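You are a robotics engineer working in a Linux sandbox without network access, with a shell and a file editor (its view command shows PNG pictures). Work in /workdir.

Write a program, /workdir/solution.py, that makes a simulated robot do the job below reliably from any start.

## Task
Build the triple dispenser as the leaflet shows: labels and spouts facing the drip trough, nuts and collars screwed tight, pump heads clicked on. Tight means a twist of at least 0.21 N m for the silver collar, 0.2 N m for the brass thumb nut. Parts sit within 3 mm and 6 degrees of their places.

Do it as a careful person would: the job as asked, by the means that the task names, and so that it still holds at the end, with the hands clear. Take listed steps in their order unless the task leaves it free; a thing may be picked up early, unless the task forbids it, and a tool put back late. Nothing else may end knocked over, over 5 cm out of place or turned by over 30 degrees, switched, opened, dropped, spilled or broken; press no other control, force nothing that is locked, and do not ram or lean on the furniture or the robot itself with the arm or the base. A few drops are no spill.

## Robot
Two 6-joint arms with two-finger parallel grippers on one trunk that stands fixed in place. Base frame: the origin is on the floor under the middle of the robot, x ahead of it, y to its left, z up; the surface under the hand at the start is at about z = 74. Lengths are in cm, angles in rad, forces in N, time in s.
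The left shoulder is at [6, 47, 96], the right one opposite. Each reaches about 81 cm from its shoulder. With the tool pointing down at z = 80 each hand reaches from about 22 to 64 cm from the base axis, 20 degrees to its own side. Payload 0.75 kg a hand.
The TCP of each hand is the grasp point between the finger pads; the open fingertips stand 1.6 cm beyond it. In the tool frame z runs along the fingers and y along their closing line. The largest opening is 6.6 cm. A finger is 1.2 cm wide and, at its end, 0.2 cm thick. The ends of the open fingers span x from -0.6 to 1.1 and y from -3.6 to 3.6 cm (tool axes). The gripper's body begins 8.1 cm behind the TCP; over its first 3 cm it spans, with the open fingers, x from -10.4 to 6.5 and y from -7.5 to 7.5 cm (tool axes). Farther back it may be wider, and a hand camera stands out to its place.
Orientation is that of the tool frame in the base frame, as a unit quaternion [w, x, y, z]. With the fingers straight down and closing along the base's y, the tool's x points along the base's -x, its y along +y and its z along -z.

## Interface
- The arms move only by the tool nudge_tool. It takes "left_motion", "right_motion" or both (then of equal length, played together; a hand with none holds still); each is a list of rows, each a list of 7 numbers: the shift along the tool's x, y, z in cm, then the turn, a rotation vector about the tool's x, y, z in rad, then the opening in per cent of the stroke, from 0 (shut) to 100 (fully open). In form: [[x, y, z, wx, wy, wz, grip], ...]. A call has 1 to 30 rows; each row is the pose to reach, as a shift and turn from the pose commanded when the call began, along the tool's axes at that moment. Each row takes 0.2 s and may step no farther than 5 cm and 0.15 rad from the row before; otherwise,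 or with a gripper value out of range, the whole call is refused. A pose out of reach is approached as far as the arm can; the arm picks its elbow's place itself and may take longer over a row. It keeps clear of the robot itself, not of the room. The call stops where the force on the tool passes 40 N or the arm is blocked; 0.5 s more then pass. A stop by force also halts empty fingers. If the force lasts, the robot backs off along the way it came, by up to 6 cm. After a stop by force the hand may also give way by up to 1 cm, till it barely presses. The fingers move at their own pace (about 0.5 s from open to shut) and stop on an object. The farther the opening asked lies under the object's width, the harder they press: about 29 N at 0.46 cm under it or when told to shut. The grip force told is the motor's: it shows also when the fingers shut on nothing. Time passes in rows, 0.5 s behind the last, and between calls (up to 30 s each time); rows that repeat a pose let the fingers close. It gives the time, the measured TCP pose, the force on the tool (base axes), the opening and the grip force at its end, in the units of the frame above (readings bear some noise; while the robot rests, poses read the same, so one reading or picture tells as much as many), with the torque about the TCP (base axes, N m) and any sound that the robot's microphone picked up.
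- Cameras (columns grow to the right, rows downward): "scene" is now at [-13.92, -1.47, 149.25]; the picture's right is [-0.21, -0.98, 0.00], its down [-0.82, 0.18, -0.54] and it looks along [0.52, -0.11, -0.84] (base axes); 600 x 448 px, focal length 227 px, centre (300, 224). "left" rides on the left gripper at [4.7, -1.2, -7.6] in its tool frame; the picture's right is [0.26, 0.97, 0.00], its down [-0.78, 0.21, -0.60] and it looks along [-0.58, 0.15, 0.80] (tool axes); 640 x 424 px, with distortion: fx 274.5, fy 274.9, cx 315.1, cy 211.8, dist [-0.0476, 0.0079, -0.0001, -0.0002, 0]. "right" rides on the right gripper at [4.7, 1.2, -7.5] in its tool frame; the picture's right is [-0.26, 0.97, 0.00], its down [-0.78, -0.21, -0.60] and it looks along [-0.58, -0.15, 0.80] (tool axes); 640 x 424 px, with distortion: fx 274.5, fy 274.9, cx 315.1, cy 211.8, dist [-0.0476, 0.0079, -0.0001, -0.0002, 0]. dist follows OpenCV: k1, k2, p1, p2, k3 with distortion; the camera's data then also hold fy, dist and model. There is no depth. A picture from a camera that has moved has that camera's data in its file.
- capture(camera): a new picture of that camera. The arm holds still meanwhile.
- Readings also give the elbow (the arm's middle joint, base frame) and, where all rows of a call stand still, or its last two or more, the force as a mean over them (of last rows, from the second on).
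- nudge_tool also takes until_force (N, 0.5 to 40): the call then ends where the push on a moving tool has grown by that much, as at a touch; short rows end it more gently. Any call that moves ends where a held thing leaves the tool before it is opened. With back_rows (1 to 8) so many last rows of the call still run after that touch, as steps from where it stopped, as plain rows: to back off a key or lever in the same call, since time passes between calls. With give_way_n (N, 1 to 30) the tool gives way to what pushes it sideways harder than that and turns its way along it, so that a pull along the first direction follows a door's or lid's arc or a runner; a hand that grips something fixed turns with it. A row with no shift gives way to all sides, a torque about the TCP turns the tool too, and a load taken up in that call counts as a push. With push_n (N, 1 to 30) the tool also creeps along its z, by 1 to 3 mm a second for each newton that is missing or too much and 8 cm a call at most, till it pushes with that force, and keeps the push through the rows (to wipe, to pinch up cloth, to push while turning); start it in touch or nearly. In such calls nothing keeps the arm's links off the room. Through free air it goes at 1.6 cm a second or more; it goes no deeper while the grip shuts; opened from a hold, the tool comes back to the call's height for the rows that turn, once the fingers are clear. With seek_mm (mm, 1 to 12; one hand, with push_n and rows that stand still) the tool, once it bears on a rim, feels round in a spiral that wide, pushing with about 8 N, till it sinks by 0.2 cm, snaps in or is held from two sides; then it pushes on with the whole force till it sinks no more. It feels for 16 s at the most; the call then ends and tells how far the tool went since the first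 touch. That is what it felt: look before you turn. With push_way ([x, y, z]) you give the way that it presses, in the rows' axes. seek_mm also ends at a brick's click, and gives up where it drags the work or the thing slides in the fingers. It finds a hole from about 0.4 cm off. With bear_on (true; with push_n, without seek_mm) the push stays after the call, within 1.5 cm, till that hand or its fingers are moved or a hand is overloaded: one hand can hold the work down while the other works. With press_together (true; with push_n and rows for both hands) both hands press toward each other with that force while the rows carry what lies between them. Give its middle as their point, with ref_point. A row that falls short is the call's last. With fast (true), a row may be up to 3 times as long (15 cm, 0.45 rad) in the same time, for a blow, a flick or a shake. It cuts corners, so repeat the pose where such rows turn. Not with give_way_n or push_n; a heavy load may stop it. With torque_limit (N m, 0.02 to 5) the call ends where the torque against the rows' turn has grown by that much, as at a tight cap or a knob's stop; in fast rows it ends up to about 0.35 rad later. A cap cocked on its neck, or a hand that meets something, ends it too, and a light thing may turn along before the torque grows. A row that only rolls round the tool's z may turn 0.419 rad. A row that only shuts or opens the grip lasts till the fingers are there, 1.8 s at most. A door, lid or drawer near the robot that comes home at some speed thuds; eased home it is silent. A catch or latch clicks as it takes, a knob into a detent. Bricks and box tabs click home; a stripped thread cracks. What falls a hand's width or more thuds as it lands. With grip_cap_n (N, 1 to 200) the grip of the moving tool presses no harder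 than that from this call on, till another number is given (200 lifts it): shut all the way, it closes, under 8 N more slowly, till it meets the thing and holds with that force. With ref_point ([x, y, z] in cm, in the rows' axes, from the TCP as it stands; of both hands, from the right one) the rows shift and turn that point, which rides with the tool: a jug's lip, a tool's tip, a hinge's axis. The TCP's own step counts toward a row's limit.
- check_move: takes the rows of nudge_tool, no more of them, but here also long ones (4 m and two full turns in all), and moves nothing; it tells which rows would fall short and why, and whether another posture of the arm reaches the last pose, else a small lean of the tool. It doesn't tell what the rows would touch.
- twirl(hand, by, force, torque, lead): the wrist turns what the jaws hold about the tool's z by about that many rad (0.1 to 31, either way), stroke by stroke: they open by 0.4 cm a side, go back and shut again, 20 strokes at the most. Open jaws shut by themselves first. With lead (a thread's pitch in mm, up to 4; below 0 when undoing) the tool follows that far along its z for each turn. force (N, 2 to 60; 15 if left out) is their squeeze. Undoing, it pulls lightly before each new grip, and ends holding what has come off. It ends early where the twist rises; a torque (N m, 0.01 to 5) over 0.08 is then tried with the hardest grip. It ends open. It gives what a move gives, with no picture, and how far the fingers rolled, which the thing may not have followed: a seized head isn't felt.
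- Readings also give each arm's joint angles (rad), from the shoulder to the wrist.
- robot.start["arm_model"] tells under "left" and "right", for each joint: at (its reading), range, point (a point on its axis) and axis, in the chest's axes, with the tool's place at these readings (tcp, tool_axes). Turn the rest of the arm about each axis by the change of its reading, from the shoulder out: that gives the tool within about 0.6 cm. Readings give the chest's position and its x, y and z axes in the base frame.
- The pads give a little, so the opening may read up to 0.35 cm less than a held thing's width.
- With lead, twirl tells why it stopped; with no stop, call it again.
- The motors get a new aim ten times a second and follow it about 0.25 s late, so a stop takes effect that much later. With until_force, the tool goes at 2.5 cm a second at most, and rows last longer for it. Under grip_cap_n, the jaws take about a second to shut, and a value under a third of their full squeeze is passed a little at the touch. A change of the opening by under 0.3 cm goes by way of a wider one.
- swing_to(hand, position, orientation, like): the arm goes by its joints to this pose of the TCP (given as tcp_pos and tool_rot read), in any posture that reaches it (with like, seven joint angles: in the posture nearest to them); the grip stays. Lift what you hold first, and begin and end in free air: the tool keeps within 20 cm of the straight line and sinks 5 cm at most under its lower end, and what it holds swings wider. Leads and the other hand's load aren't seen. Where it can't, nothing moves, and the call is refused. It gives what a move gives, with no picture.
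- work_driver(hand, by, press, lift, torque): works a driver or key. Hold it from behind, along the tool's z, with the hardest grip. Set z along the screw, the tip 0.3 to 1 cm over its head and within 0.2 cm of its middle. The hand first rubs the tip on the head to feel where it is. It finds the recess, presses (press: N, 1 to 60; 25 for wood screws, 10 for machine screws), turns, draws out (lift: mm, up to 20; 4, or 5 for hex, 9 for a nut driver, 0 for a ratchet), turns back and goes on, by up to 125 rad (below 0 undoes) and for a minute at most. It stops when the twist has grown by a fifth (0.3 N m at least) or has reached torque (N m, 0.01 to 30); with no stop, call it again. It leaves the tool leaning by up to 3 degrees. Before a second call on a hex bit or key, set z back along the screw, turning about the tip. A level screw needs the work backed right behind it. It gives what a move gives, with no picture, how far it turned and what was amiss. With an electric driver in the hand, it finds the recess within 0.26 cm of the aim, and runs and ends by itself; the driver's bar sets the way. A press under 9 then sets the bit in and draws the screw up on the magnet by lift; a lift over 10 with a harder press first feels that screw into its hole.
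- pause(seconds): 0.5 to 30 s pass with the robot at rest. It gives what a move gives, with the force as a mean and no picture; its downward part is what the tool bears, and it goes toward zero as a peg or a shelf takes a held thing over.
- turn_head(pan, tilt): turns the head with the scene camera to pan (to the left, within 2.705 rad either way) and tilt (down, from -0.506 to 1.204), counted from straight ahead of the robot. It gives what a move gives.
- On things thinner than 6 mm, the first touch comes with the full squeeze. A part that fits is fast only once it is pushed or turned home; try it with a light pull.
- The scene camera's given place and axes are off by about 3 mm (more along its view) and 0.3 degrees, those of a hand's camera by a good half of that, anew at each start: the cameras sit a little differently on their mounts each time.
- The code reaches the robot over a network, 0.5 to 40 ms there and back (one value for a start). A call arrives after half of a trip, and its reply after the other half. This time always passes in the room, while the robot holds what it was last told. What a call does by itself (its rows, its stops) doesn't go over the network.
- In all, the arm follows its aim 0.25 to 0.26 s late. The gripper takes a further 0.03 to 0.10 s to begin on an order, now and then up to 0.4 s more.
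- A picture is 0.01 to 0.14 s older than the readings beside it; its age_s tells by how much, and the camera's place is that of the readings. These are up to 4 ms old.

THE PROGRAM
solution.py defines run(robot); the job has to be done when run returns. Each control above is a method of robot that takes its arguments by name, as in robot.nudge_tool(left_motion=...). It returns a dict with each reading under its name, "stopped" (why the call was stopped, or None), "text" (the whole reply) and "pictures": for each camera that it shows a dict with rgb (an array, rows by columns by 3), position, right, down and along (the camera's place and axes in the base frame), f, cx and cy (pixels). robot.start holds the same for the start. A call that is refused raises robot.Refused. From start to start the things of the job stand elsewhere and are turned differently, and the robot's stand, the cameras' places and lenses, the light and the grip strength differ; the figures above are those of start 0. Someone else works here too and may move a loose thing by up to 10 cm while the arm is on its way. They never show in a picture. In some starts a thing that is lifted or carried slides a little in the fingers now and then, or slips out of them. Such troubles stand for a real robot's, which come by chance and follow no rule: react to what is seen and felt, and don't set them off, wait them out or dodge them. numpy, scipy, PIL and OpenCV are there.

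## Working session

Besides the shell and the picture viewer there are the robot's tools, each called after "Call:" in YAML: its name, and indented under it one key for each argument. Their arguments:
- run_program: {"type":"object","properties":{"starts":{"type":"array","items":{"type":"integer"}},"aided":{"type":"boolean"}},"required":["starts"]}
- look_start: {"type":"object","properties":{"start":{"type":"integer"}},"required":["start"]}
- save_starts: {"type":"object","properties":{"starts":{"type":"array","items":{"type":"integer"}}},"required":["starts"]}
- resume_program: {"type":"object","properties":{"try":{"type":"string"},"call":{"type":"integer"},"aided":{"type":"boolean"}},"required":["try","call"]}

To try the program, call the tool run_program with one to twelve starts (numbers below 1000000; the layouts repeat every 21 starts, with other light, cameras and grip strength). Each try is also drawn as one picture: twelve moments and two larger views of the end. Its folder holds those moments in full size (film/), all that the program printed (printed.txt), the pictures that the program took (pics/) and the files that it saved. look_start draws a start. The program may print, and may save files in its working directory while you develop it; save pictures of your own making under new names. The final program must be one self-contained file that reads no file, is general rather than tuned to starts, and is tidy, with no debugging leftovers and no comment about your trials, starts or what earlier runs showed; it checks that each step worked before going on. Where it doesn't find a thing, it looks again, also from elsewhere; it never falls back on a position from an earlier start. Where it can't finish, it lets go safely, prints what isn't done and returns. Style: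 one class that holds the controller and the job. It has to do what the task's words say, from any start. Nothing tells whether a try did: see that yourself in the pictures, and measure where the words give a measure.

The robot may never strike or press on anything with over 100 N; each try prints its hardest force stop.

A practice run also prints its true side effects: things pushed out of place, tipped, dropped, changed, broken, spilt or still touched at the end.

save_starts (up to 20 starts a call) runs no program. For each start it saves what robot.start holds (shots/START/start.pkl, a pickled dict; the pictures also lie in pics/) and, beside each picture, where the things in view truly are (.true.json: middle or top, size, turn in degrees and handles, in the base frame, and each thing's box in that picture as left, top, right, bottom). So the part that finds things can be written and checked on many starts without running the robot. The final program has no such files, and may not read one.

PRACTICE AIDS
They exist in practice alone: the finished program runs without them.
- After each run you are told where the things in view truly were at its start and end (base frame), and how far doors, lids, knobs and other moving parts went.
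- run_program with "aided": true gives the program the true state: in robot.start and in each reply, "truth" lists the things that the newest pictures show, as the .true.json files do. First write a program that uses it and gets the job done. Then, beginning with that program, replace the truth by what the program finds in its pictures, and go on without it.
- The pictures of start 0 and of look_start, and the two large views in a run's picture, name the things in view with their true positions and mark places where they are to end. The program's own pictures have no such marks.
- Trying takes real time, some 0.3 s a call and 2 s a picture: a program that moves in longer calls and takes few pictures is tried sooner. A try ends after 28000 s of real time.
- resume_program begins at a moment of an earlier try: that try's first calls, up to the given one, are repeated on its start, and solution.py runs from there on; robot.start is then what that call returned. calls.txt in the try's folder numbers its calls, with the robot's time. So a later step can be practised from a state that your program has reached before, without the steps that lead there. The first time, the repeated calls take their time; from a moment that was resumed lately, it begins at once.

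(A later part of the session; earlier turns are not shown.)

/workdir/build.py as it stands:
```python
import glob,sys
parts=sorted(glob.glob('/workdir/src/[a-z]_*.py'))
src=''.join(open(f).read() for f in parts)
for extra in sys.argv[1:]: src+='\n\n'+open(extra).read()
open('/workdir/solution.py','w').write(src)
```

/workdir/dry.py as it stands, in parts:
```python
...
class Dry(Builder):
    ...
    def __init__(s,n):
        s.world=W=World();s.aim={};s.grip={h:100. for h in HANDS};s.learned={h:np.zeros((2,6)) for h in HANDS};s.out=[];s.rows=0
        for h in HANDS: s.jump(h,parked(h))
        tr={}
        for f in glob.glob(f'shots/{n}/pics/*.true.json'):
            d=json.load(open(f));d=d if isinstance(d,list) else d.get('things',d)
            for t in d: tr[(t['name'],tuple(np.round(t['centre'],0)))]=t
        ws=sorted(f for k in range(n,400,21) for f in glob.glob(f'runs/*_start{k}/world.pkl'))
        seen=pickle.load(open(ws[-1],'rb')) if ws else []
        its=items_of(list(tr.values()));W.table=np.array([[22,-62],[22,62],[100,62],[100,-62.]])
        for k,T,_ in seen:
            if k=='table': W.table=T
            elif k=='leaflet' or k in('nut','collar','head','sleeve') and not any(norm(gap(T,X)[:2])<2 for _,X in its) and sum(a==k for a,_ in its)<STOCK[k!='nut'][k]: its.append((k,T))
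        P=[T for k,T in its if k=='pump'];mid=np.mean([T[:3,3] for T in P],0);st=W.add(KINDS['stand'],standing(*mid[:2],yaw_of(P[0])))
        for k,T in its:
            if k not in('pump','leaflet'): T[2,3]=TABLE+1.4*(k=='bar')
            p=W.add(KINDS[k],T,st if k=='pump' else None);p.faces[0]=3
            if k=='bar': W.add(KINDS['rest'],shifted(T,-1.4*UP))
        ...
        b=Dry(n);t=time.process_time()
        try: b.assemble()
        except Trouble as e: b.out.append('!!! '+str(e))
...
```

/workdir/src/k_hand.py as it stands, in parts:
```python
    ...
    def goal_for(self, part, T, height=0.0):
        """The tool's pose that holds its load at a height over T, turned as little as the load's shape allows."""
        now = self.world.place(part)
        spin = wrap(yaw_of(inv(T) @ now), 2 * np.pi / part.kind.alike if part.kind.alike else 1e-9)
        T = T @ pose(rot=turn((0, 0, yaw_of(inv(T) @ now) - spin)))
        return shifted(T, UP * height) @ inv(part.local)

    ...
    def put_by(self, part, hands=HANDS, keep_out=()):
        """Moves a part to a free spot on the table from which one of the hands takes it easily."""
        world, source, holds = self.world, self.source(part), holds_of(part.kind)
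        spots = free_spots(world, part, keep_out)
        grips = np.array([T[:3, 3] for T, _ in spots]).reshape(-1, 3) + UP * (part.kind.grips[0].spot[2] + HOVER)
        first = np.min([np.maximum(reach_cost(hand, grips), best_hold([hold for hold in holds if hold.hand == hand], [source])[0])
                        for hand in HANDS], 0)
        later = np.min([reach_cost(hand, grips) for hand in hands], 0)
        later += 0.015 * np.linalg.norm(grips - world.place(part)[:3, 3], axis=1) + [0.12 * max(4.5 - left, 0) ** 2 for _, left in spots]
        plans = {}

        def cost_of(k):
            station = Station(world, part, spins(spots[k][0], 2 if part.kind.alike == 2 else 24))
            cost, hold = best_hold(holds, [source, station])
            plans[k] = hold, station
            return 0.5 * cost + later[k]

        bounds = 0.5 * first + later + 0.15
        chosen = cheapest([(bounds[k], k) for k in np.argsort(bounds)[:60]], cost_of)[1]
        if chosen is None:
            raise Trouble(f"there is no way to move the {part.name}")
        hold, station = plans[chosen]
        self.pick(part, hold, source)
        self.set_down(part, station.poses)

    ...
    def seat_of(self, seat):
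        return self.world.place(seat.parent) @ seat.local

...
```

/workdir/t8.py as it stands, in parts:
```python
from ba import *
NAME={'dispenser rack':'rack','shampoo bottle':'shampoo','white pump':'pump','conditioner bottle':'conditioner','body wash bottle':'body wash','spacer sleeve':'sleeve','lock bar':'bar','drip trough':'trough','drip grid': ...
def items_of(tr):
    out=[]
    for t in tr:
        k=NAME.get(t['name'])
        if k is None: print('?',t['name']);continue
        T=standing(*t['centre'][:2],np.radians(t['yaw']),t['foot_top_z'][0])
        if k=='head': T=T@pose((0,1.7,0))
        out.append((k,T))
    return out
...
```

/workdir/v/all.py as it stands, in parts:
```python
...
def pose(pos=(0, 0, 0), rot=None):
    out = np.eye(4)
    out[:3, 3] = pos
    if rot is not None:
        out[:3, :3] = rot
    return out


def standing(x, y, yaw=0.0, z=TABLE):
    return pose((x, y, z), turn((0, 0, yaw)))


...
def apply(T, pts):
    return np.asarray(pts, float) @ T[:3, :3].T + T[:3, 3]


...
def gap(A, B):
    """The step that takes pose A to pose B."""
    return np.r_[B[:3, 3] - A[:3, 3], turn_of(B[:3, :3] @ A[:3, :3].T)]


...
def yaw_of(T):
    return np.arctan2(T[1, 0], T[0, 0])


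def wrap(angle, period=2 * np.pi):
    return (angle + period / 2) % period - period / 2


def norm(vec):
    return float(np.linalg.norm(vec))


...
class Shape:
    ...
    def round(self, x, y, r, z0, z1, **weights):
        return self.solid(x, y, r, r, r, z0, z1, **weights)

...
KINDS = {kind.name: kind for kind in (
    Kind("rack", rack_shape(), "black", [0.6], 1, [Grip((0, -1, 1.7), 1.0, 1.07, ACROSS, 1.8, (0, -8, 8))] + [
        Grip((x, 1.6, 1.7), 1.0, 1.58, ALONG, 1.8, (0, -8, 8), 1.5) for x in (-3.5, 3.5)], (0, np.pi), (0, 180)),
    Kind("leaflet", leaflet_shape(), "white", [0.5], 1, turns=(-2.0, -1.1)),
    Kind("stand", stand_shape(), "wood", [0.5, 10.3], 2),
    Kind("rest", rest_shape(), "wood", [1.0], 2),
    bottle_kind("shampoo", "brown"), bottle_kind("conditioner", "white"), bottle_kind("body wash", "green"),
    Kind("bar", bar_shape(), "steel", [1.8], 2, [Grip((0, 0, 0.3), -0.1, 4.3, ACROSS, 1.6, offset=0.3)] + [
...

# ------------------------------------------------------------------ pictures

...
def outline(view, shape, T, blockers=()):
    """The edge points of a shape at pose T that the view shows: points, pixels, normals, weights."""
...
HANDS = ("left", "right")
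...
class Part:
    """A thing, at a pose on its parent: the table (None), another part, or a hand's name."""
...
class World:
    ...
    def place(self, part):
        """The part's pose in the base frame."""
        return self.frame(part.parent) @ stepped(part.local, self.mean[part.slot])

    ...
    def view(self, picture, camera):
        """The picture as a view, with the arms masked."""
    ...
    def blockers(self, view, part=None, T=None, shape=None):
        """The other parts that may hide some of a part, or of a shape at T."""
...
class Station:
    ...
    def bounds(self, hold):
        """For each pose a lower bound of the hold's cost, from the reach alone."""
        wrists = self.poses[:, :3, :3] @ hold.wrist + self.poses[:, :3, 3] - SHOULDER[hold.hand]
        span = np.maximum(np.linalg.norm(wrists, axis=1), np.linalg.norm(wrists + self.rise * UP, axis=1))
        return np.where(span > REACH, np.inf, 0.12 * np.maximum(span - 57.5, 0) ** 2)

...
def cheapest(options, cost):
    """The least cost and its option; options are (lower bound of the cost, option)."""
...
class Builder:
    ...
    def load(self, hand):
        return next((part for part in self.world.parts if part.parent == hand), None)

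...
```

```bash
cd /workdir && python3 - <<'EOF'
s=open('src/k_hand.py').read()
s=s.replace('''        chosen = cheapest([(bounds[k], k) for k in np.argsort(bounds)[:60]], cost_of)[1]
''','''        order = np.argsort(bounds)
        chosen = cheapest([(bounds[k], k) for k in np.r_[order[:30], order[30:1500:21]]], cost_of)[1]
''')
open('src/k_hand.py','w').write(s)
EOF
rm runs/010_start6/world.pkl runs/010_start12/world.pkl; (python3 dry.py 1 10 6 > v/o1.txt 2>&1 & python3 dry.py 18 12 > v/o2.txt 2>&1; wait); sort -n v/o1.txt v/o2.txt | sed 's/.*slee:l0 / /'
cat > exp/dev.py <<'EOF'
import pickle,time,os,traceback
NAME={'dispenser rack':'rack','shampoo bottle':'shampoo','white pump':'pump','conditioner bottle':'conditioner','body wash bottle':'body wash','spacer sleeve':'sleeve','lock bar':'bar','drip trough':'trough','drip grid':'grid','silver collar':'collar','black pump head':'head','brass thumb nut':'nut'}
cv2.setNumThreads(1)
def f1(v,n=1): return '['+' '.join(f'{x:.{n}f}' for x in np.ravel(v))+']'
class Spy:
    def __init__(s,robot,owner): s.r=robot;s.o=owner;s.start=robot.start;s.n=0;s.clock=0;s.truth=None
    def __getattr__(s,k):
        f=getattr(s.r,k)
        def g(**a):
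            s.n+=1;r=f(**a);s.clock=r.get('clock',s.clock);s.truth=r.get('truth',s.truth) if k=='capture' else s.truth;s.reply=r
            t=r.get('text','')
            snd=[l for l in t.splitlines() if any(w in l.lower() for w in('sound','click','thud','crack','heard'))]
            if r.get('stopped') or snd: s.o.say('  !',k,r.get('stopped'),*snd)
            if k=='twirl' or a.get('seek_mm'): s.o.say('  TEXT',{x:y for x,y in a.items() if 'motion' not in x},[l for l in t.splitlines() if not l.startswith(('left_','right_','chest','head','clock'))])
            return r
        return g
class Dev(Builder):
    def __init__(s,robot):
        s.f=open('log.txt','w');s.k=0;s.step='';s.short=[];s.shots=[]
        super().__init__(robot);s.robot=Spy(robot,s)
    def say(s,*a): print(f'{s.robot.clock:5.0f} c{s.robot.n}',*a,file=s.f,flush=True)
    def state(s):
        W=s.world;ix=lambda p:W.parts.index(p) if isinstance(p,Part) else p
        return dict(mean=W.mean,cov=W.cov,table=W.table,parts=[(p.name,p.slot,ix(p.parent),p.local,p.faces,p.fitted,p.grip and p.kind.grips.index(p.grip)) for p in W.parts],aim=s.aim,grip=s.grip,learned=s.learned,rd={h:vars(r) for h,r in W.readings.items()},n=s.robot.n)
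    def restore(s,d):
        W=s.world;W.mean,W.cov,W.table=d['mean'].copy(),d['cov'].copy(),d['table'];W.parts=[Part(KINDS[p[0]],p[1]) for p in d['parts']]
        for p,(_,_,par,loc,fa,fit,g) in zip(W.parts,d['parts']): p.parent=W.parts[par] if isinstance(par,int) else par;p.local=loc;p.faces=fa;p.fitted=fit;p.grip=None if g is None else p.kind.grips[g]
        s.aim,s.grip,s.learned=d['aim'],d['grip'],d['learned'];s.robot.n=d['n']
    def mark(s,name):
        pickle.dump(s.state(),open(f'state{s.robot.n}.pkl','wb'));s.say('==',name)
    def true_of(s,p):
        T=s.world.place(p);c=[]
        for t in s.robot.truth or []:
            if NAME.get(t['name'])==p.name:
                X=standing(*t['centre'][:2],np.radians(t['yaw']),t['foot_top_z'][0])@pose((0,1.7*(p.name=='head'),0));c.append((norm(gap(T,X)[:3]),X))
        return min(c,key=lambda a:a[0])[1] if c else None
    def err(s,p):
        X=s.true_of(p)
        if X is None: return '-'
        T=s.world.place(p);return f1((T-X)[:3,3])+(f'{np.degrees(wrap(yaw_of(T)-yaw_of(X),2*np.pi/p.kind.alike)):.0f}' if p.kind.alike else '')
    def capture(s,camera):
        r=s.robot.capture(camera=camera);s.k+=1;s.pic=r['pictures'][camera]
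        if os.path.exists('/workdir/KEEP'): pickle.dump(dict(h=camera,pic={**s.pic,'rgb':cv2.imencode('.png',s.pic['rgb'])[1]},truth=r.get('truth'),state=s.state()),open(f'shot{s.k}.pkl','wb'))
        return s.world.view(s.pic,camera)
    def overlay(s,v,text):
        W=s.world;im=np.ascontiguousarray(v.rgb[...,::-1])
        for p in W.parts:
            px=outline(v,p.shape,W.place(p))[1]
            if len(px): px=outline(v,p.shape,W.place(p),W.blockers(v,p))[1]
            for x,y in px.round().astype(int): im[y,x]=(0,255,0) if p.parent in HANDS else (0,0,255)
        cv2.putText(im,f'{s.k} {text}',(4,418),0,.6,(0,255,255),2);cv2.imwrite(f'o{s.k:03}.jpg',im,[1,92])
    def look(s,hand,part=None):
        ok=super().look(hand,part);h=s.load(hand);W=s.world;p=part or h
        s.say(f'   look#{s.k}',hand[0],p and p.name,ok,p and s.err(p),'rack',s.err(W.parts[0]),*([f'in {f1(apply(h.local,h.grip.spot),2)}'] if h else []),getattr(s,'scores',''))
        s.overlay(s.view,f'{s.step}');return ok
    def grasp(s,part,hold,source):
        s.step='grasp '+part.name;s.say('grasp',part.name,hold.hand,hold.pitch,f1(s.world.place(part)[:3,3]));super().grasp(part,hold,source);s.say('  width',s.world.readings[hold.hand].width)
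    def set_down(s,part,poses): s.step='down '+part.name;super().set_down(part,poses);s.say('down',part.name,f1(s.world.place(part)[:3,3]))
    def off(s,part,seat): T=s.world.place(part);g=gap(s.goal_for(part,s.seat_of(seat))@part.local,T);return f1(g[:3],2)+f1(np.degrees(g[3:]))
    def align(s,part,seat,height): s.step='align '+part.name;super().align(part,seat,height);s.say('  aligned',s.off(part,seat))
    def lower(s,part,seat,height,*a): super().lower(part,seat,height,*a);s.say(f'  lower {height:.2f}',s.off(part,seat))
    def wiggle(s,part,seat,*a): super().wiggle(part,seat,*a);s.say('  wiggle',s.off(part,seat));s.short.append('~')
    def seek(s,part,*a): s.say('seek',part.name);s.short.append('seek:'+part.name);super().seek(part,*a);s.say('  found',f1(s.world.place(part)[:3,3]),s.err(part))
    def label_known(s,b): f=f1(b.faces);k=super().label_known(b);s.say('label',b.name,f,k);return k
    def recover(s,t): s.say('TROUBLE',t);s.short.append(f'<{t}>');super().recover(t)
    def fit(s,part,seat): s.mark('fit '+part.name);super().fit(part,seat);s.short.append(part.name[:2])
    def drag(s,rack,lane): s.mark('drag');super().drag(rack,lane);s.say('dragged',f1(s.world.place(rack)[:2,3]),f'{np.degrees(yaw_of(s.world.place(rack))):.0f}')
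    def assemble(s):
        s.mark('assemble');pickle.dump([(p.name,s.world.place(p),p.faces) for p in s.world.parts]+[('table',s.world.table,0)],open('world.pkl','wb'));super().assemble()
def guarded(b,f):
    t=time.time()
    try: f()
    except Trouble as e: b.short.append(f'FAIL {e}');b.say('FAIL',e)
    except Exception: b.short.append(traceback.format_exc()[-500:]);b.say(traceback.format_exc())
    b.mark('end');print(*b.short,f'| real {time.time()-t:.0f} cpu {time.process_time():.0f}')
def run(robot):
    b=Dev(robot);guarded(b,b.build)
EOF
touch KEEP; python3 build.py exp/dev.py; df -h . | tail -1
```

```text
 !!! there is no way to move the bar | 354s cpu 23
 bar:r35>[50,-6] bar:r7 | 302s cpu 18
 !!! there is no way to move the bar | 269s cpu 17
 bar:l28>[48,5] bar:l7 | 316s cpu 16
 !!! there is no way to move the bar | 293s cpu 20
/dev/vda        252G  2.0G   80G   3% /
```

Call:
run_program:
  starts: [4,9,11]
  aided: true

```text
start 4: the program ran to its end; ended at 854 s after 620 calls; force stops 5, the hardest at 46 N; side effects: big conditioner is still touched; rack bar is still touched; picture: runs/011_start4/film.png
truly, at the start (base frame, cm): dispenser rack middle [45.1, 6.0, 80.2], turned -93.0 degrees; shampoo bottle middle [28.8, 28.6, 80.3], turned 4.0 degrees; white pump middle [56.2, -20.1, 81.5], turned 81.0 degrees; conditioner bottle middle [39.1, 52.8, 80.3], turned -166.0 degrees; white pump middle [55.4, -25.5, 81.5], turned 81.0 degrees; body wash bottle middle [47.8, 27.7, 80.3], turned 96.0 degrees; white pump middle [54.5, -30.9, 81.5], turned 81.0 degrees; spacer sleeve middle [46.0, 34.4, 78.3], turned 51.0 degrees; spacer sleeve middle [34.7, 33.5, 78.3], turned 109.0 degrees; lock bar middle [59.2,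 9.2, 75.6], turned -100.0 degrees; drip trough middle [32.1, 0.4, 75.3], turned 87.0 degrees; drip grid middle [39.9, -42.6, 75.7], turned -8.0 degrees; silver collar middle [44.2, -20.5, 74.9], turned -77.0 degrees; black pump head middle [35.0, -16.0, 75.0], turned 106.0 degrees; silver collar middle [33.1, -25.4, 74.9], turned -169.0 degrees; black pump head middle [56.9, -9.6, 75.0], turned 90.0 degrees
truly, at the end (base frame, cm): dispenser rack middle [30.9, -5.8, 80.2], turned -88.0 degrees; shampoo bottle middle [33.0, 1.4, 81.1], turned -88.0 degrees; conditioner bottle middle [33.3, -5.4, 81.2], turned -88.0 degrees; body wash bottle middle [33.4, -12.7, 81.1], turned -87.0 degrees; spacer sleeve middle [32.7, 7.0, 80.5], turned 8.0 degrees; spacer sleeve middle [33.7, -18.5, 80.5], turned 35.0 degrees; lock bar middle [33.3, -5.4, 87.8], turned -88.0 degrees; drip trough middle [27.5, -5.9, 76.1], turned 92.0 degrees; drip grid middle [27.6, -5.7, 76.9], turned 92.0 degrees; silver collar middle [33.1, -25.4, 74.9], turned -169.0 degrees; silver collar middle [37.7, -36.2, 74.9], turned -4.0 degrees; brass thumb nut middle [29.1, 17.5, 74.7], turned -7.0 degrees; brass thumb nut middle [41.7, 46.0, 74.7], turned -6.0 degrees; pump stand middle [55.4, -25.5, 79.4], turned -99.0 degrees; bar rest middle [59.3, 9.4, 74.7], turned -100.0 degrees; leaflet middle [78.2, 2.9, 87.3], turned -91.0 degrees
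~ ~ <the trough does not go all the way in> tr <the right arm was stopped: stopped in row 8 (right hand): the held thing left the tool; the commanded pose is now the measured one> seek:grid gr bo co sh sl sl <the bar was not caught> <the bar was not caught> ~ ~ ~ <the bar does not go all the way in> ~ ~ <the bar does not go all the way in> ~ <the bar does not go all the way in> ~ FAIL the bar does not go all the way in | real 1667 cpu 164

start 9: the program ran to its end; ended at 355 s after 204 calls; force stops 0; side effects: rack base is still touched; rack drip is still touched; picture: runs/011_start9/film.png
truly, at the start (base frame, cm): dispenser rack middle [51.9, 2.3, 80.2], turned -95.0 degrees; shampoo bottle middle [62.6, 26.9, 80.3], turned -109.0 degrees; white pump middle [54.4, -19.4, 81.5], turned 91.0 degrees; conditioner bottle middle [47.9, 47.3, 80.3], turned 82.0 degrees; white pump middle [54.5, -24.9, 81.5], turned 91.0 degrees; body wash bottle middle [39.3, 32.3, 80.3], turned -72.0 degrees; white pump middle [54.6, -30.4, 81.5], turned 91.0 degrees; spacer sleeve middle [46.2, 29.3, 78.3], turned 86.0 degrees; spacer sleeve middle [55.9, 36.0, 78.3], turned 90.0 degrees; lock bar middle [64.4, 7.0, 75.6], turned -90.0 degrees; drip trough middle [39.3, 14.3, 75.3], turned -93.0 degrees; drip grid middle [43.6, -42.6, 75.7], turned 166.0 degrees; silver collar middle [70.9, -28.9, 74.9], turned -86.0 degrees; black pump head middle [45.6, -30.1, 75.0], turned -50.0 degrees; silver collar middle [35.0, -31.3, 74.9], turned 104.0 degrees; black pump head middle [28.2, -41.3, 75.0], turned -2.0 degrees
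truly, at the end (base frame, cm): dispenser rack middle [30.4, -5.9, 80.1], turned -93.0 degrees; shampoo bottle middle [62.6, 26.9, 80.3], turned -109.0 degrees; white pump middle [54.4, -19.4, 81.5], turned 91.0 degrees; conditioner bottle middle [47.9, 47.3, 80.3], turned 82.0 degrees; white pump middle [54.5, -24.9, 81.5], turned 91.0 degrees; body wash bottle middle [39.3, 32.3, 80.3], turned -72.0 degrees; white pump middle [54.6, -30.4, 81.5], turned 91.0 degrees; spacer sleeve middle [46.2, 29.3, 78.3], turned 86.0 degrees; spacer sleeve middle [55.9, 36.0, 78.3], turned 90.0 degrees; lock bar middle [64.4, 7.0, 75.6], turned -90.0 degrees; drip trough middle [27.2, -5.8, 76.6], turned -93.0 degrees; drip grid middle [43.6, -42.6, 75.7], turned 166.0 degrees; silver collar middle [70.9, -28.9, 74.9], turned -86.0 degrees; black pump head middle [45.6, -30.1, 75.0], turned -50.0 degrees; silver collar middle [35.0, -31.3, 74.9], turned 104.0 degrees; black pump head middle [28.2, -41.3, 75.0], turned -2.0 degrees
~ ~ <the trough does not go all the way in> ~ ~ <the trough does not go all the way in> ~ ~ <the trough does not go all the way in> ~ ~ <the trough does not go all the way in> ~ <the trough does not go all the way in> ~ FAIL the trough does not go all the way in | real 671 cpu 82

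start 11: the program ran to its end; ended at 677 s after 447 calls; force stops 1, the hardest at 43 N; side effects: none; picture: runs/011_start11/film.png
truly, at the start (base frame, cm): dispenser rack middle [45.9, 3.3, 80.2], turned 83.0 degrees; shampoo bottle middle [44.6, 24.0, 80.3], turned -81.0 degrees; white pump middle [56.9, -24.1, 81.5], turned 93.0 degrees; conditioner bottle middle [57.7, 28.2, 80.3], turned 175.0 degrees; white pump middle [57.2, -29.6, 81.5], turned 93.0 degrees; body wash bottle middle [37.6, 34.9, 80.3], turned 33.0 degrees; white pump middle [57.5, -35.1, 81.5], turned 93.0 degrees; spacer sleeve middle [27.3, 45.5, 78.3], turned 79.0 degrees; spacer sleeve middle [51.3, 33.7, 78.3], turned 86.0 degrees; lock bar middle [60.7, 8.4, 75.6], turned -97.0 degrees; drip trough middle [32.4, 11.1, 75.3], turned -93.0 degrees; drip grid middle [37.8, -38.5, 75.7], turned 156.0 degrees; silver collar middle [67.5, -15.9, 74.9], turned 0.0 degrees; black pump head middle [48.8, -15.1, 75.0], turned 93.0 degrees; silver collar middle [61.0, -15.8, 74.9], turned 58.0 degrees; black pump head middle [30.4, -21.0, 75.0], turned -5.0 degrees
truly, at the end (base frame, cm): dispenser rack middle [36.3, -5.9, 80.2], turned 90.0 degrees; shampoo bottle middle [34.1, -12.8, 81.1], turned 90.0 degrees; conditioner bottle middle [34.0, -5.8, 81.1], turned 89.0 degrees; body wash bottle middle [34.0, 1.2, 81.1], turned 90.0 degrees; spacer sleeve middle [34.0, 6.9, 80.5], turned 20.0 degrees; spacer sleeve middle [34.1, -18.7, 80.5], turned 28.0 degrees; lock bar middle [34.1, -5.8, 85.0], turned -90.0 degrees; drip trough middle [39.8, -5.8, 76.1], turned 90.0 degrees; drip grid middle [39.9, -5.7, 76.9], turned 90.0 degrees; black pump head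 middle [56.9, -47.6, 75.0], turned 90.0 degrees; black pump head middle [31.1, -48.5, 75.0], turned -76.0 degrees; silver collar middle [35.4, -28.4, 74.9], turned -58.0 degrees; black pump head middle [45.5, -26.1, 75.0], turned 165.0 degrees; brass thumb nut middle [55.5, 38.8, 74.7], turned -21.0 degrees; brass thumb nut middle [36.6, 42.6, 74.7], turned -77.0 degrees; bar rest middle [60.6, 8.5, 74.7], turned -97.0 degrees
tr ~ gr sh co bo sl sl ~ ba | real 1244 cpu 134
```

```bash
cd /workdir; sed 's/0\././g;s/  */ /g' runs/011_start9/log.txt | head -62
```

```text
 47 c32 == assemble
 47 c32 grasp trough left 0 [39.6 14.3 74.0]
 80 c34 look#14 l trough True [.2 -.0 -.0]-1 rack [.4 -.1 -.0]-0 
 83 c36 look#15 l trough True [.2 -.0 -.0]-1 rack [.4 -.1 -.0]-0 
 85 c38 width 3.46
 96 c42 look#16 l trough True [.0 .0 .3]0 rack [.4 -.0 -.0]-0 in [.22 .00 .74] 
 102 c46 down trough [37.6 49.5 74.0]
 102 c46 grasp head right 0 [4.7 -7.4 74.0]
 106 c48 look#17 r head True [-6.2 21.6 -.0]-32 rack [.4 -.0 .0]-0 
 109 c50 look#18 r head True [-6.2 21.5 -.0]-32 rack [.4 -.0 .0]-0 
 111 c51 width 2.24
 118 c54 look#19 r head True [15.3 -14.0 2.3]-67 rack [.4 -.0 .0]-0 in [.41 .02 .29] 
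 125 c58 down head [62.7 -43.0 74.0]
 125 c58 == drag
 125 c58 grasp rack left 14 [52.3 2.3 74.0]
 135 c61 look#20 l rack True [.4 .0 .0]-0 rack [.4 .0 .0]-0 
 138 c63 look#21 l rack True [.5 .0 .0]-0 rack [.5 .0 .0]-0 
 142 c66 width 1.19
 162 c75 look#22 l rack True [.5 .0 .4]-1 rack [.5 .0 .4]-1 
 162 c75 dragged [29.5 -6.0] -92
 162 c75 == drag
 162 c75 grasp rack right 0 [29.5 -6.0 74.0]
 174 c78 look#23 r rack True [.5 .1 .4]0 rack [.5 .1 .4]0 
 176 c80 look#24 r rack True [.5 .1 .4]0 rack [.5 .1 .4]0 
 180 c84 width 1.08
 191 c93 look#25 r rack True [.4 .0 .4]0 rack [.4 .0 .4]0 
 191 c93 dragged [3.6 -5.3] -94
 191 c93 == fit trough
 191 c93 grasp trough left 0 [37.5 49.8 74.0]
 196 c95 look#26 l trough True [.1 .3 .0]0 rack [.4 .0 .4]0 
 199 c97 look#27 l trough True [.1 .2 .0]0 rack [.4 .0 .4]0 
 206 c104 width 3.48
 221 c109 lower 2.05 [.30 .26 2.60][.0 -.9 -.0]
 221 c110 look#28 l trough True [.2 -.0 .1]-0 rack [.3 .0 .4]0 in [.22 -.02 .04] 
 227 c118 look#29 l trough True [.2 .1 .1]0 rack [.3 .0 .4]0 in [.25 -.02 .02] 
 227 c118 aligned [-.03 .03 2.06][-.0 .1 .1]
 229 c119 lower .45 [.38 -.03 1.26][.1 -1.2 -.3]
 235 c120 wiggle [-.03 -.16 .85][-.1 -.2 .2]
 236 c121 lower -.70 [.13 -.08 .57][-.2 .1 -.0]
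 242 c122 wiggle [.15 -.13 .55][.0 -1.2 .1]
 242 c122 TROUBLE the trough does not go all the way in
 242 c122 == fit trough
 245 c124 lower 2.05 [-.03 .22 1.95][.3 -.1 .8]
 245 c125 look#30 l trough True [.1 .0 .5]0 rack [.3 .0 .4]0 in [.27 -.01 .01] 
 248 c128 look#31 l trough True [.2 .1 .2]0 rack [.3 .0 .4]0 in [.30 -.02 -.00] 
 248 c128 aligned [.03 .04 1.93][-.5 .3 .1]
 250 c129 lower .45 [.35 -.09 1.28][-.3 -1.1 .8]
 255 c130 wiggle [.02 -.02 .64][.1 -.0 .1]
 257 c131 lower -.70 [.04 -.08 .59][-.2 -.2 .2]
 262 c132 wiggle [.13 -.47 .59][-.8 -.5 .3]
 262 c132 TROUBLE the trough does not go all the way in
 262 c132 == fit trough
 265 c134 lower 2.05 [-.11 .06 1.90][.1 .1 -.2]
 265 c135 look#32 l trough True [.1 -.0 .7]-0 rack [.3 .1 .4]0 in [.30 -.03 .00] 
 270 c141 look#33 l trough True [.2 .2 .2]0 rack [.3 .1 .4]0 in [.35 -.01 -.00] 
 273 c146 look#34 l trough True [.2 .1 .2]0 rack [.4 .1 .4]0 in [.37 -.03 -.00] 
 273 c146 aligned [-.02 -.01 1.67][-.4 .3 .0]
 275 c147 lower .45 [.25 -.11 1.33][-.0 -.4 .3]
 281 c148 wiggle [.12 -.20 1.28][-.5 -.4 .6]
 281 c150 look#35 l trough True [.2 .2 .2]0 rack [.3 .1 .4]0 in [.39 -.03 -.07] 
 284 c153 look#36 l trough True [.2 .2 .3]0 rack [.3 .1 .4]0 in [.41 -.02 -.05] 
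 284 c153 aligned [.01 .04 1.67][.1 -.1 -.1]
```

```bash
cd /workdir && ls runs/011_start9 | grep -v "^o[0-9]\|^shot\|^state" ; sed -n 118,121p runs/011_start9/calls.txt | cut -c1-300; ls runs/011_start9/pics | head -5; python3 - <<'EOF'
import pickle,glob,numpy as np
for f in sorted(glob.glob('runs/01[01]_*/world.pkl')):
    t=pickle.load(open(f,'rb'))[-1][1];t=t[np.argsort(t[:,0])][:2];t=t[np.argsort(t[:,1])]
    print(f[5:16],t.astype(float).round(1).tolist(),round(float(np.interp(-5,t[:,1],t[:,0])),1))
EOF
```

```text
calls.txt
film
film.png
log.txt
pics
printed.txt
solution.py
world.pkl
118 226.9 s capture
119 229.3 s nudge_tool
120 234.7 s nudge_tool
121 236.5 s nudge_tool
000_left.json
000_left.png
000_right.json
000_right.png
000_scene.json
010_start0/ [[23.6, -75.5], [23.1, 56.3]] 23.3
010_start1/ [[25.5, -61.0], [24.2, 70.5]] 25.0
010_start10 [[22.5, -70.1], [22.4, 61.0]] 22.4
010_start14 [[22.7, -71.7], [21.9, 61.3]] 22.3
010_start15 [[27.1, -65.7], [25.7, 65.9]] 26.4
010_start3/ [[22.2, -80.5], [22.2, 51.1]] 22.2
011_start11 [[22.3, -61.0], [22.4, 70.7]] 22.3
011_start4/ [[22.7, -60.7], [22.4, 71.0]] 22.6
011_start9/ [[27.5, -66.2], [26.6, 66.0]] 27.1
```

```bash
cd /workdir && sed 's/\b0\././g;s/  */ /g' runs/011_start4/log.txt | grep -v "look#\|==" | cut -c1-150 | awk 'NR>8' | head -120
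```

```text
 157 c79 dragged [28.8 -6.5] -92
 157 c79 grasp rack right 0 [28.8 -6.5 74.0]
 177 c90 width 1.09
 188 c99 dragged [31.3 -6.1] -88
 188 c99 grasp trough left 0 [57.7 36.9 74.0]
 199 c106 width 3.49
 227 c130 aligned [.01 .02 2.15][-.1 .0 .0]
 229 c131 lower .45 [.27 -.28 1.34][-.5 -.4 .2]
 234 c132 wiggle [.03 -.38 .88][-.8 -.1 .4]
 236 c133 lower -.70 [.05 -.28 .59][-.8 -.4 .0]
 241 c134 wiggle [.13 -.75 .60][-1.5 -.4 -.1]
 241 c134 TROUBLE the trough does not go all the way in
 247 c141 aligned [-.01 -.04 1.63][-.3 -.3 -.2]
 249 c142 lower .45 [.03 .06 .24][.0 -.1 .1]
 250 c143 lower -.70 [.08 -.09 .23][-.2 .1 -.3]
 254 c146 grasp grid right 0 [39.9 -42.8 74.0]
 271 c155 width 1.13
 275 c157 ! nudge_tool stopped in row 8 (right hand): the held thing left the tool; the commanded pose is now the measured one
 275 c157 TROUBLE the right arm was stopped: stopped in row 8 (right hand): the held thing left the tool; the commanded pose is now the measured one
 275 c157 seek grid
 284 c161 found [44.0 -44.5 74.0] [.1 -.3 -.0]1
 284 c161 grasp grid right 0 [44.0 -44.5 74.0]
 295 c169 width 1.12
 306 c176 aligned [.05 -.03 2.76][-.2 .3 -.1]
 308 c177 lower 1.37 [.08 .04 1.38][-.1 .2 -.0]
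 310 c178 lower .70 [.05 .08 .73][-.1 .3 -.0]
 311 c179 lower -.70 [.15 .25 .20][.5 -.1 .2]
 316 c182 label body wash [-.7 .0 -2.0 -4.0] True
 316 c182 grasp body wash left 28 [48.1 27.6 74.0]
 331 c189 width 2.43
 357 c213 aligned [.07 -.08 1.98][-.2 -.2 .1]
 359 c214 lower .45 [-.07 .03 .31][.0 .0 .1]
 360 c215 lower -.70 [.08 -.34 .05][-.8 -.1 -.1]
 371 c220 label conditioner [-2.5 .0 .0 -3.5] True
 371 c220 grasp conditioner left 7 [39.3 52.9 74.0]
 383 c227 width 2.4
 409 c250 aligned [.03 -.00 2.34][-.2 -.1 -.0]
 411 c251 lower .45 [-.11 .05 .25][-.0 .3 -.2]
 413 c252 lower -.70 [.09 -.27 .04][-.6 -.2 -.2]
 416 c255 label shampoo [.5 .0 -1.0 -.8] True
 416 c255 grasp shampoo left 0 [29.1 28.6 74.0]
 426 c262 width 2.44
 435 c265 lower 2.05 [.01 .07 2.12][.0 -.0 .0]
 440 c271 aligned [.04 .04 1.62][.1 -.1 .3]
 442 c272 lower .45 [.04 -.03 .61][-.2 -.2 .1]
 444 c273 lower -.70 [.06 -.23 .05][-.5 -.1 -.3]
 448 c276 grasp sleeve left 14 [35.0 33.5 74.0]
 458 c282 width 2.08
 471 c289 down sleeve [42.8 -3.2 74.0]
 471 c289 grasp sleeve right 0 [42.8 -3.2 74.0]
 490 c301 width 2.07
 511 c323 aligned [.04 -.09 10.61][-.4 -.3 .0]
 512 c324 lower 9.50 [-.10 -.05 9.52][-.2 .2 -.0]
 516 c325 lower .70 [-.06 -.07 .65][.1 .2 -.0]
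 518 c326 lower -.70 [.16 .07 .03][.5 -.3 -.0]
 522 c329 grasp sleeve left 0 [46.3 34.4 74.0]
 531 c337 width 2.12
 543 c344 aligned [-.04 -.03 11.02][.2 .1 -.0]
 546 c345 lower 9.50 [-.01 -.03 9.46][.0 -.1 .0]
 549 c346 lower .70 [.03 -.02 .71][-.1 -.2 .0]
 551 c347 lower -.70 [.14 -.18 .03][-.6 -.4 -.0]
 555 c350 grasp bar left 21 [59.6 9.1 75.3]
 570 c361 TROUBLE the bar was not caught
 570 c361 grasp bar left 21 [59.7 9.2 75.3]
 579 c368 width 4.32
 590 c375 down bar [47.8 -.9 74.0]
 590 c375 grasp bar right 14 [47.8 -.9 74.0]
 610 c387 TROUBLE the bar was not caught
 610 c387 grasp bar right 14 [47.8 -.9 74.0]
 619 c396 width 4.33
 635 c414 aligned [.00 -.02 3.11][.8 .2 .1]
 638 c415 lower 1.75 [-.09 -.40 1.54][-.3 -.0 .1]
 652 c432 aligned [.02 -.00 2.76][.5 .4 -.4]
 654 c433 lower .90 [.23 .42 2.48][1.7 -.7 .0]
 660 c434 wiggle [.18 .34 2.46][1.8 -1.4 .3]
 681 c460 aligned [.02 .05 2.72][.6 .4 -.1]
 683 c461 lower .90 [.24 .48 2.55][1.7 -.9 .1]
 689 c462 wiggle [.17 .46 1.98][1.2 -.7 -.2]
 705 c483 aligned [-.01 .00 2.68][-1.2 .5 -.0]
 708 c484 lower .90 [.02 .23 .75][.4 .3 .1]
 709 c485 lower -.70 [.14 .39 .67][1.1 -.4 .1]
 710 c486 ! nudge_tool stopped in row 2 (right hand): the force on the tool passed its limit at 44 N (the readings are from after the stop); the comma
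 710 c486 wiggle [.10 .36 .68][1.2 -.1 .1]
 710 c486 TROUBLE the bar does not go all the way in
 733 c506 ! nudge_tool stopped in row 3 (right hand): the force on the tool passed its limit at 42 N (the readings are from after the stop); the comma
 738 c511 aligned [-.02 .01 4.14][.0 -.1 .0]
 739 c512 ! nudge_tool stopped in row 5 (right hand): the force on the tool passed its limit at 42 N (the readings are from after the stop); the comma
 739 c512 lower 1.75 [.74 -.16 4.14][1.3 -1.2 -.3]
 740 c513 ! nudge_tool stopped in row 4 (right hand): the force on the tool passed its limit at 46 N (the readings are from after the stop); the comma
 740 c513 wiggle [1.40 -.12 4.05][2.3 -2.2 -.6]
 760 c535 aligned [.00 .05 3.55][.4 -.0 .1]
 762 c536 lower 1.75 [-.70 -.36 1.23][-1.0 .5 .6]
 766 c541 aligned [.03 -.02 2.31][-.1 .2 -.2]
 769 c542 lower .90 [-.06 -.53 .85][-.3 .0 .2]
 771 c543 ! nudge_tool stopped in row 7 (right hand): the force on the tool passed its limit at 46 N (the readings are from after the stop); the comma
 771 c543 lower -.70 [.03 -.42 .80][.6 -.2 .2]
 776 c544 wiggle [.04 -.11 .84][1.2 -1.4 .1]
 776 c544 TROUBLE the bar does not go all the way in
 790 c560 aligned [.02 .00 3.43][.1 -.3 -.1]
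 793 c561 lower 1.75 [-.43 -.41 1.17][-.5 .5 .0]
 810 c582 aligned [.03 -.01 2.12][-.7 -.3 .2]
 811 c583 lower .90 [-.05 .01 .94][.5 .2 .0]
 813 c584 lower -.70 [.10 .21 .87][1.3 -.4 -.0]
 818 c585 wiggle [.15 .39 .93][1.7 -1.2 -.2]
 818 c585 TROUBLE the bar does not go all the way in
 827 c596 aligned [.01 .02 3.30][-.3 .3 -.1]
 830 c597 lower 1.75 [-.23 -.19 1.42][-.2 .4 -.0]
 845 c617 aligned [.01 .02 2.26][.4 -.5 -.2]
 847 c618 lower .90 [-.03 -.02 1.02][.4 .1 .3]
 849 c619 lower -.70 [.18 .28 .88][1.4 -.5 .1]
 854 c620 wiggle [.14 .44 .98][1.8 -1.1 -.0]
 854 c620 FAIL the bar does not go all the way in
```

```bash
cd /workdir && cat > lg.sh <<'EOF'
#!/bin/bash
# lg.sh run_start [from-pattern] [n]
sed 's/\b0\././g;s/  */ /g;s/(the readings.*//;s/; the commanded.*//' runs/$1/log.txt | awk -v p="$2" 'p==""||$0~p{f=1} f' | cut -c1-${W:-140} | head -${3:-40}
EOF
chmod +x lg.sh; ./lg.sh 011_start11 "fit bar" 40; ./lg.sh 011_start4 "fit bar" 32 | grep "look"
cat > ov.py <<'EOF'
import sys,cv2,numpy as np
# ov.py run ids... [cols=3] [scale=1]
a=[x for x in sys.argv[1:] if '=' not in x];o=dict(x.split('=') for x in sys.argv[1:] if '=' in x);c=int(o.get('cols',3));sc=float(o.get('scale',1));ims=[];run=None
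for x in a:
    if 'start' in x: run=x;continue
    im=cv2.imread(f'runs/{run}/o{int(x):03}.jpg')
    if 'crop' in o: x0,y0,x1,y1=map(int,o['crop'].split(','));im=im[y0:y1,x0:x1]
    ims.append(cv2.resize(im,None,fx=sc,fy=sc,interpolation=cv2.INTER_AREA if sc<1 else cv2.INTER_CUBIC))
ims+=[0*ims[0]]*(-len(ims)%c)
cv2.imwrite('v/a.png',np.vstack([np.hstack(ims[i:i+c]) for i in range(0,len(ims),c)]))
EOF
```

```text
 588 c377 == fit bar
 588 c377 grasp bar left 21 [60.9 8.5 75.4]
 592 c379 look#72 l bar True [.3 .1 -.0]1 rack [.1 .0 .0]0 
 594 c381 look#73 l bar True [.5 .1 -.0]0 rack [.1 .0 .0]0 
 599 c386 width 4.02
 603 c389 look#74 l bar True [.4 -.1 -.0]0 rack [.1 .0 .0]0 in [.56 .04 1.58] 
 610 c393 down bar [50.0 -.7 74.0]
 610 c393 grasp bar right 21 [50.0 -.7 74.0]
 619 c396 look#75 r bar True [.2 -.2 .0]0 rack [.1 .0 .0]0 
 621 c398 look#76 r bar True [.2 -.2 .0]0 rack [.1 .0 .0]0 
 627 c404 width 4.34
 632 c407 look#77 r bar True [.2 -.1 .2]-0 rack [.1 .0 .0]0 in [.36 .01 1.71] 
 639 c415 look#78 r bar True [.2 -.2 .1]-0 rack [.1 .0 .0]0 in [.38 .02 1.64] 
 639 c415 aligned [-.00 -.02 2.97][-.1 -.3 -.2]
 641 c416 lower 1.75 [.04 .20 2.70][1.0 -.4 -.3]
 646 c417 wiggle [.01 .15 2.66][1.1 -.3 .1]
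 647 c419 look#79 r bar True [.2 -.3 .2]1 rack [.1 .0 .0]0 in [.42 .03 1.44] 
 652 c425 look#80 r bar True [.2 -.1 .2]0 rack [.1 .0 .0]0 in [.37 .04 1.54] 
 653 c427 look#81 r bar True [.2 -.2 .2]0 rack [.1 .0 .0]0 in [.39 .02 1.46] 
 653 c427 aligned [-.01 -.03 3.36][-.4 -.9 .2]
 656 c428 lower 1.75 [.11 -.20 2.16][.5 .2 -.2]
 656 c429 look#82 r bar True [.1 -.1 1.7]-0 rack [.1 .0 .0]0 in [.37 .02 1.45] 
 664 c438 look#83 r bar True [.1 -.1 1.8]0 rack [.1 .0 .0]0 in [.33 .02 1.48] 
 669 c442 look#84 r bar True [.1 -.1 .1]0 rack [.1 .0 .0]0 in [.38 .00 1.47] 
 669 c442 aligned [.02 -.04 2.20][-.1 -.2 .1]
 671 c443 lower .90 [-.15 -.04 .82][.2 .4 -.0]
 673 c444 lower -.70 [.04 .01 .03][.6 .0 -.2]
 677 c447 == end
 560 c352 look#68 l bar True [.5 .0 -.1]0 rack [.3 -.2 -.0]-0 
 562 c354 look#69 l bar True [.5 .0 -.1]0 rack [.3 -.2 -.0]-0 
 573 c363 look#70 l bar True [.5 .0 -.1]0 rack [.3 -.2 -.0]-0 
 576 c365 look#71 l bar True [.5 .0 -.1]0 rack [.3 -.2 -.0]-0 
 583 c371 look#72 l bar True [.4 -.0 -.0]-0 rack [.3 -.2 -.0]-0 in [.38 .01 .95] 
 599 c378 look#73 r bar True [.3 .0 .0]0 rack [.3 -.2 -.0]-0 
 601 c380 look#74 r bar True [.3 .0 .0]1 rack [.3 -.2 -.0]-0 
 611 c389 look#75 r bar True [.4 .0 .0]0 rack [.3 -.2 -.0]-0 
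 614 c391 look#76 r bar True [.3 .0 .0]0 rack [.3 -.2 -.0]-0 
 623 c399 look#77 r bar True [.2 -.3 .1]-0 rack [.3 -.2 -.0]-0 in [.38 .00 1.51] 
 630 c407 look#78 r bar True [.3 -.4 .5]-0 rack [.3 -.2 -.0]-0 in [.41 .02 1.49] 
 635 c414 look#79 r bar True [.2 -.4 .5]0 rack [.3 -.2 -.0]-0 in [.43 .01 1.47] 
 638 c416 look#80 r bar True [.2 -.3 .1]0 rack [.3 -.2 -.0]-0 in [.42 .02 1.50] 
 642 c421 look#81 r bar True [.3 -.4 .4]0 rack [.3 -.2 -.0]-0 in [.42 .01 1.47] 
 649 c429 look#82 r bar True [.3 -.4 .2]0 rack [.3 -.2 -.0]-0 in [.44 .01 1.44] 
```

```bash
cd /workdir && python3 ov.py 011_start4 69 72 74 79 82 86
```

```text
(no output)
```

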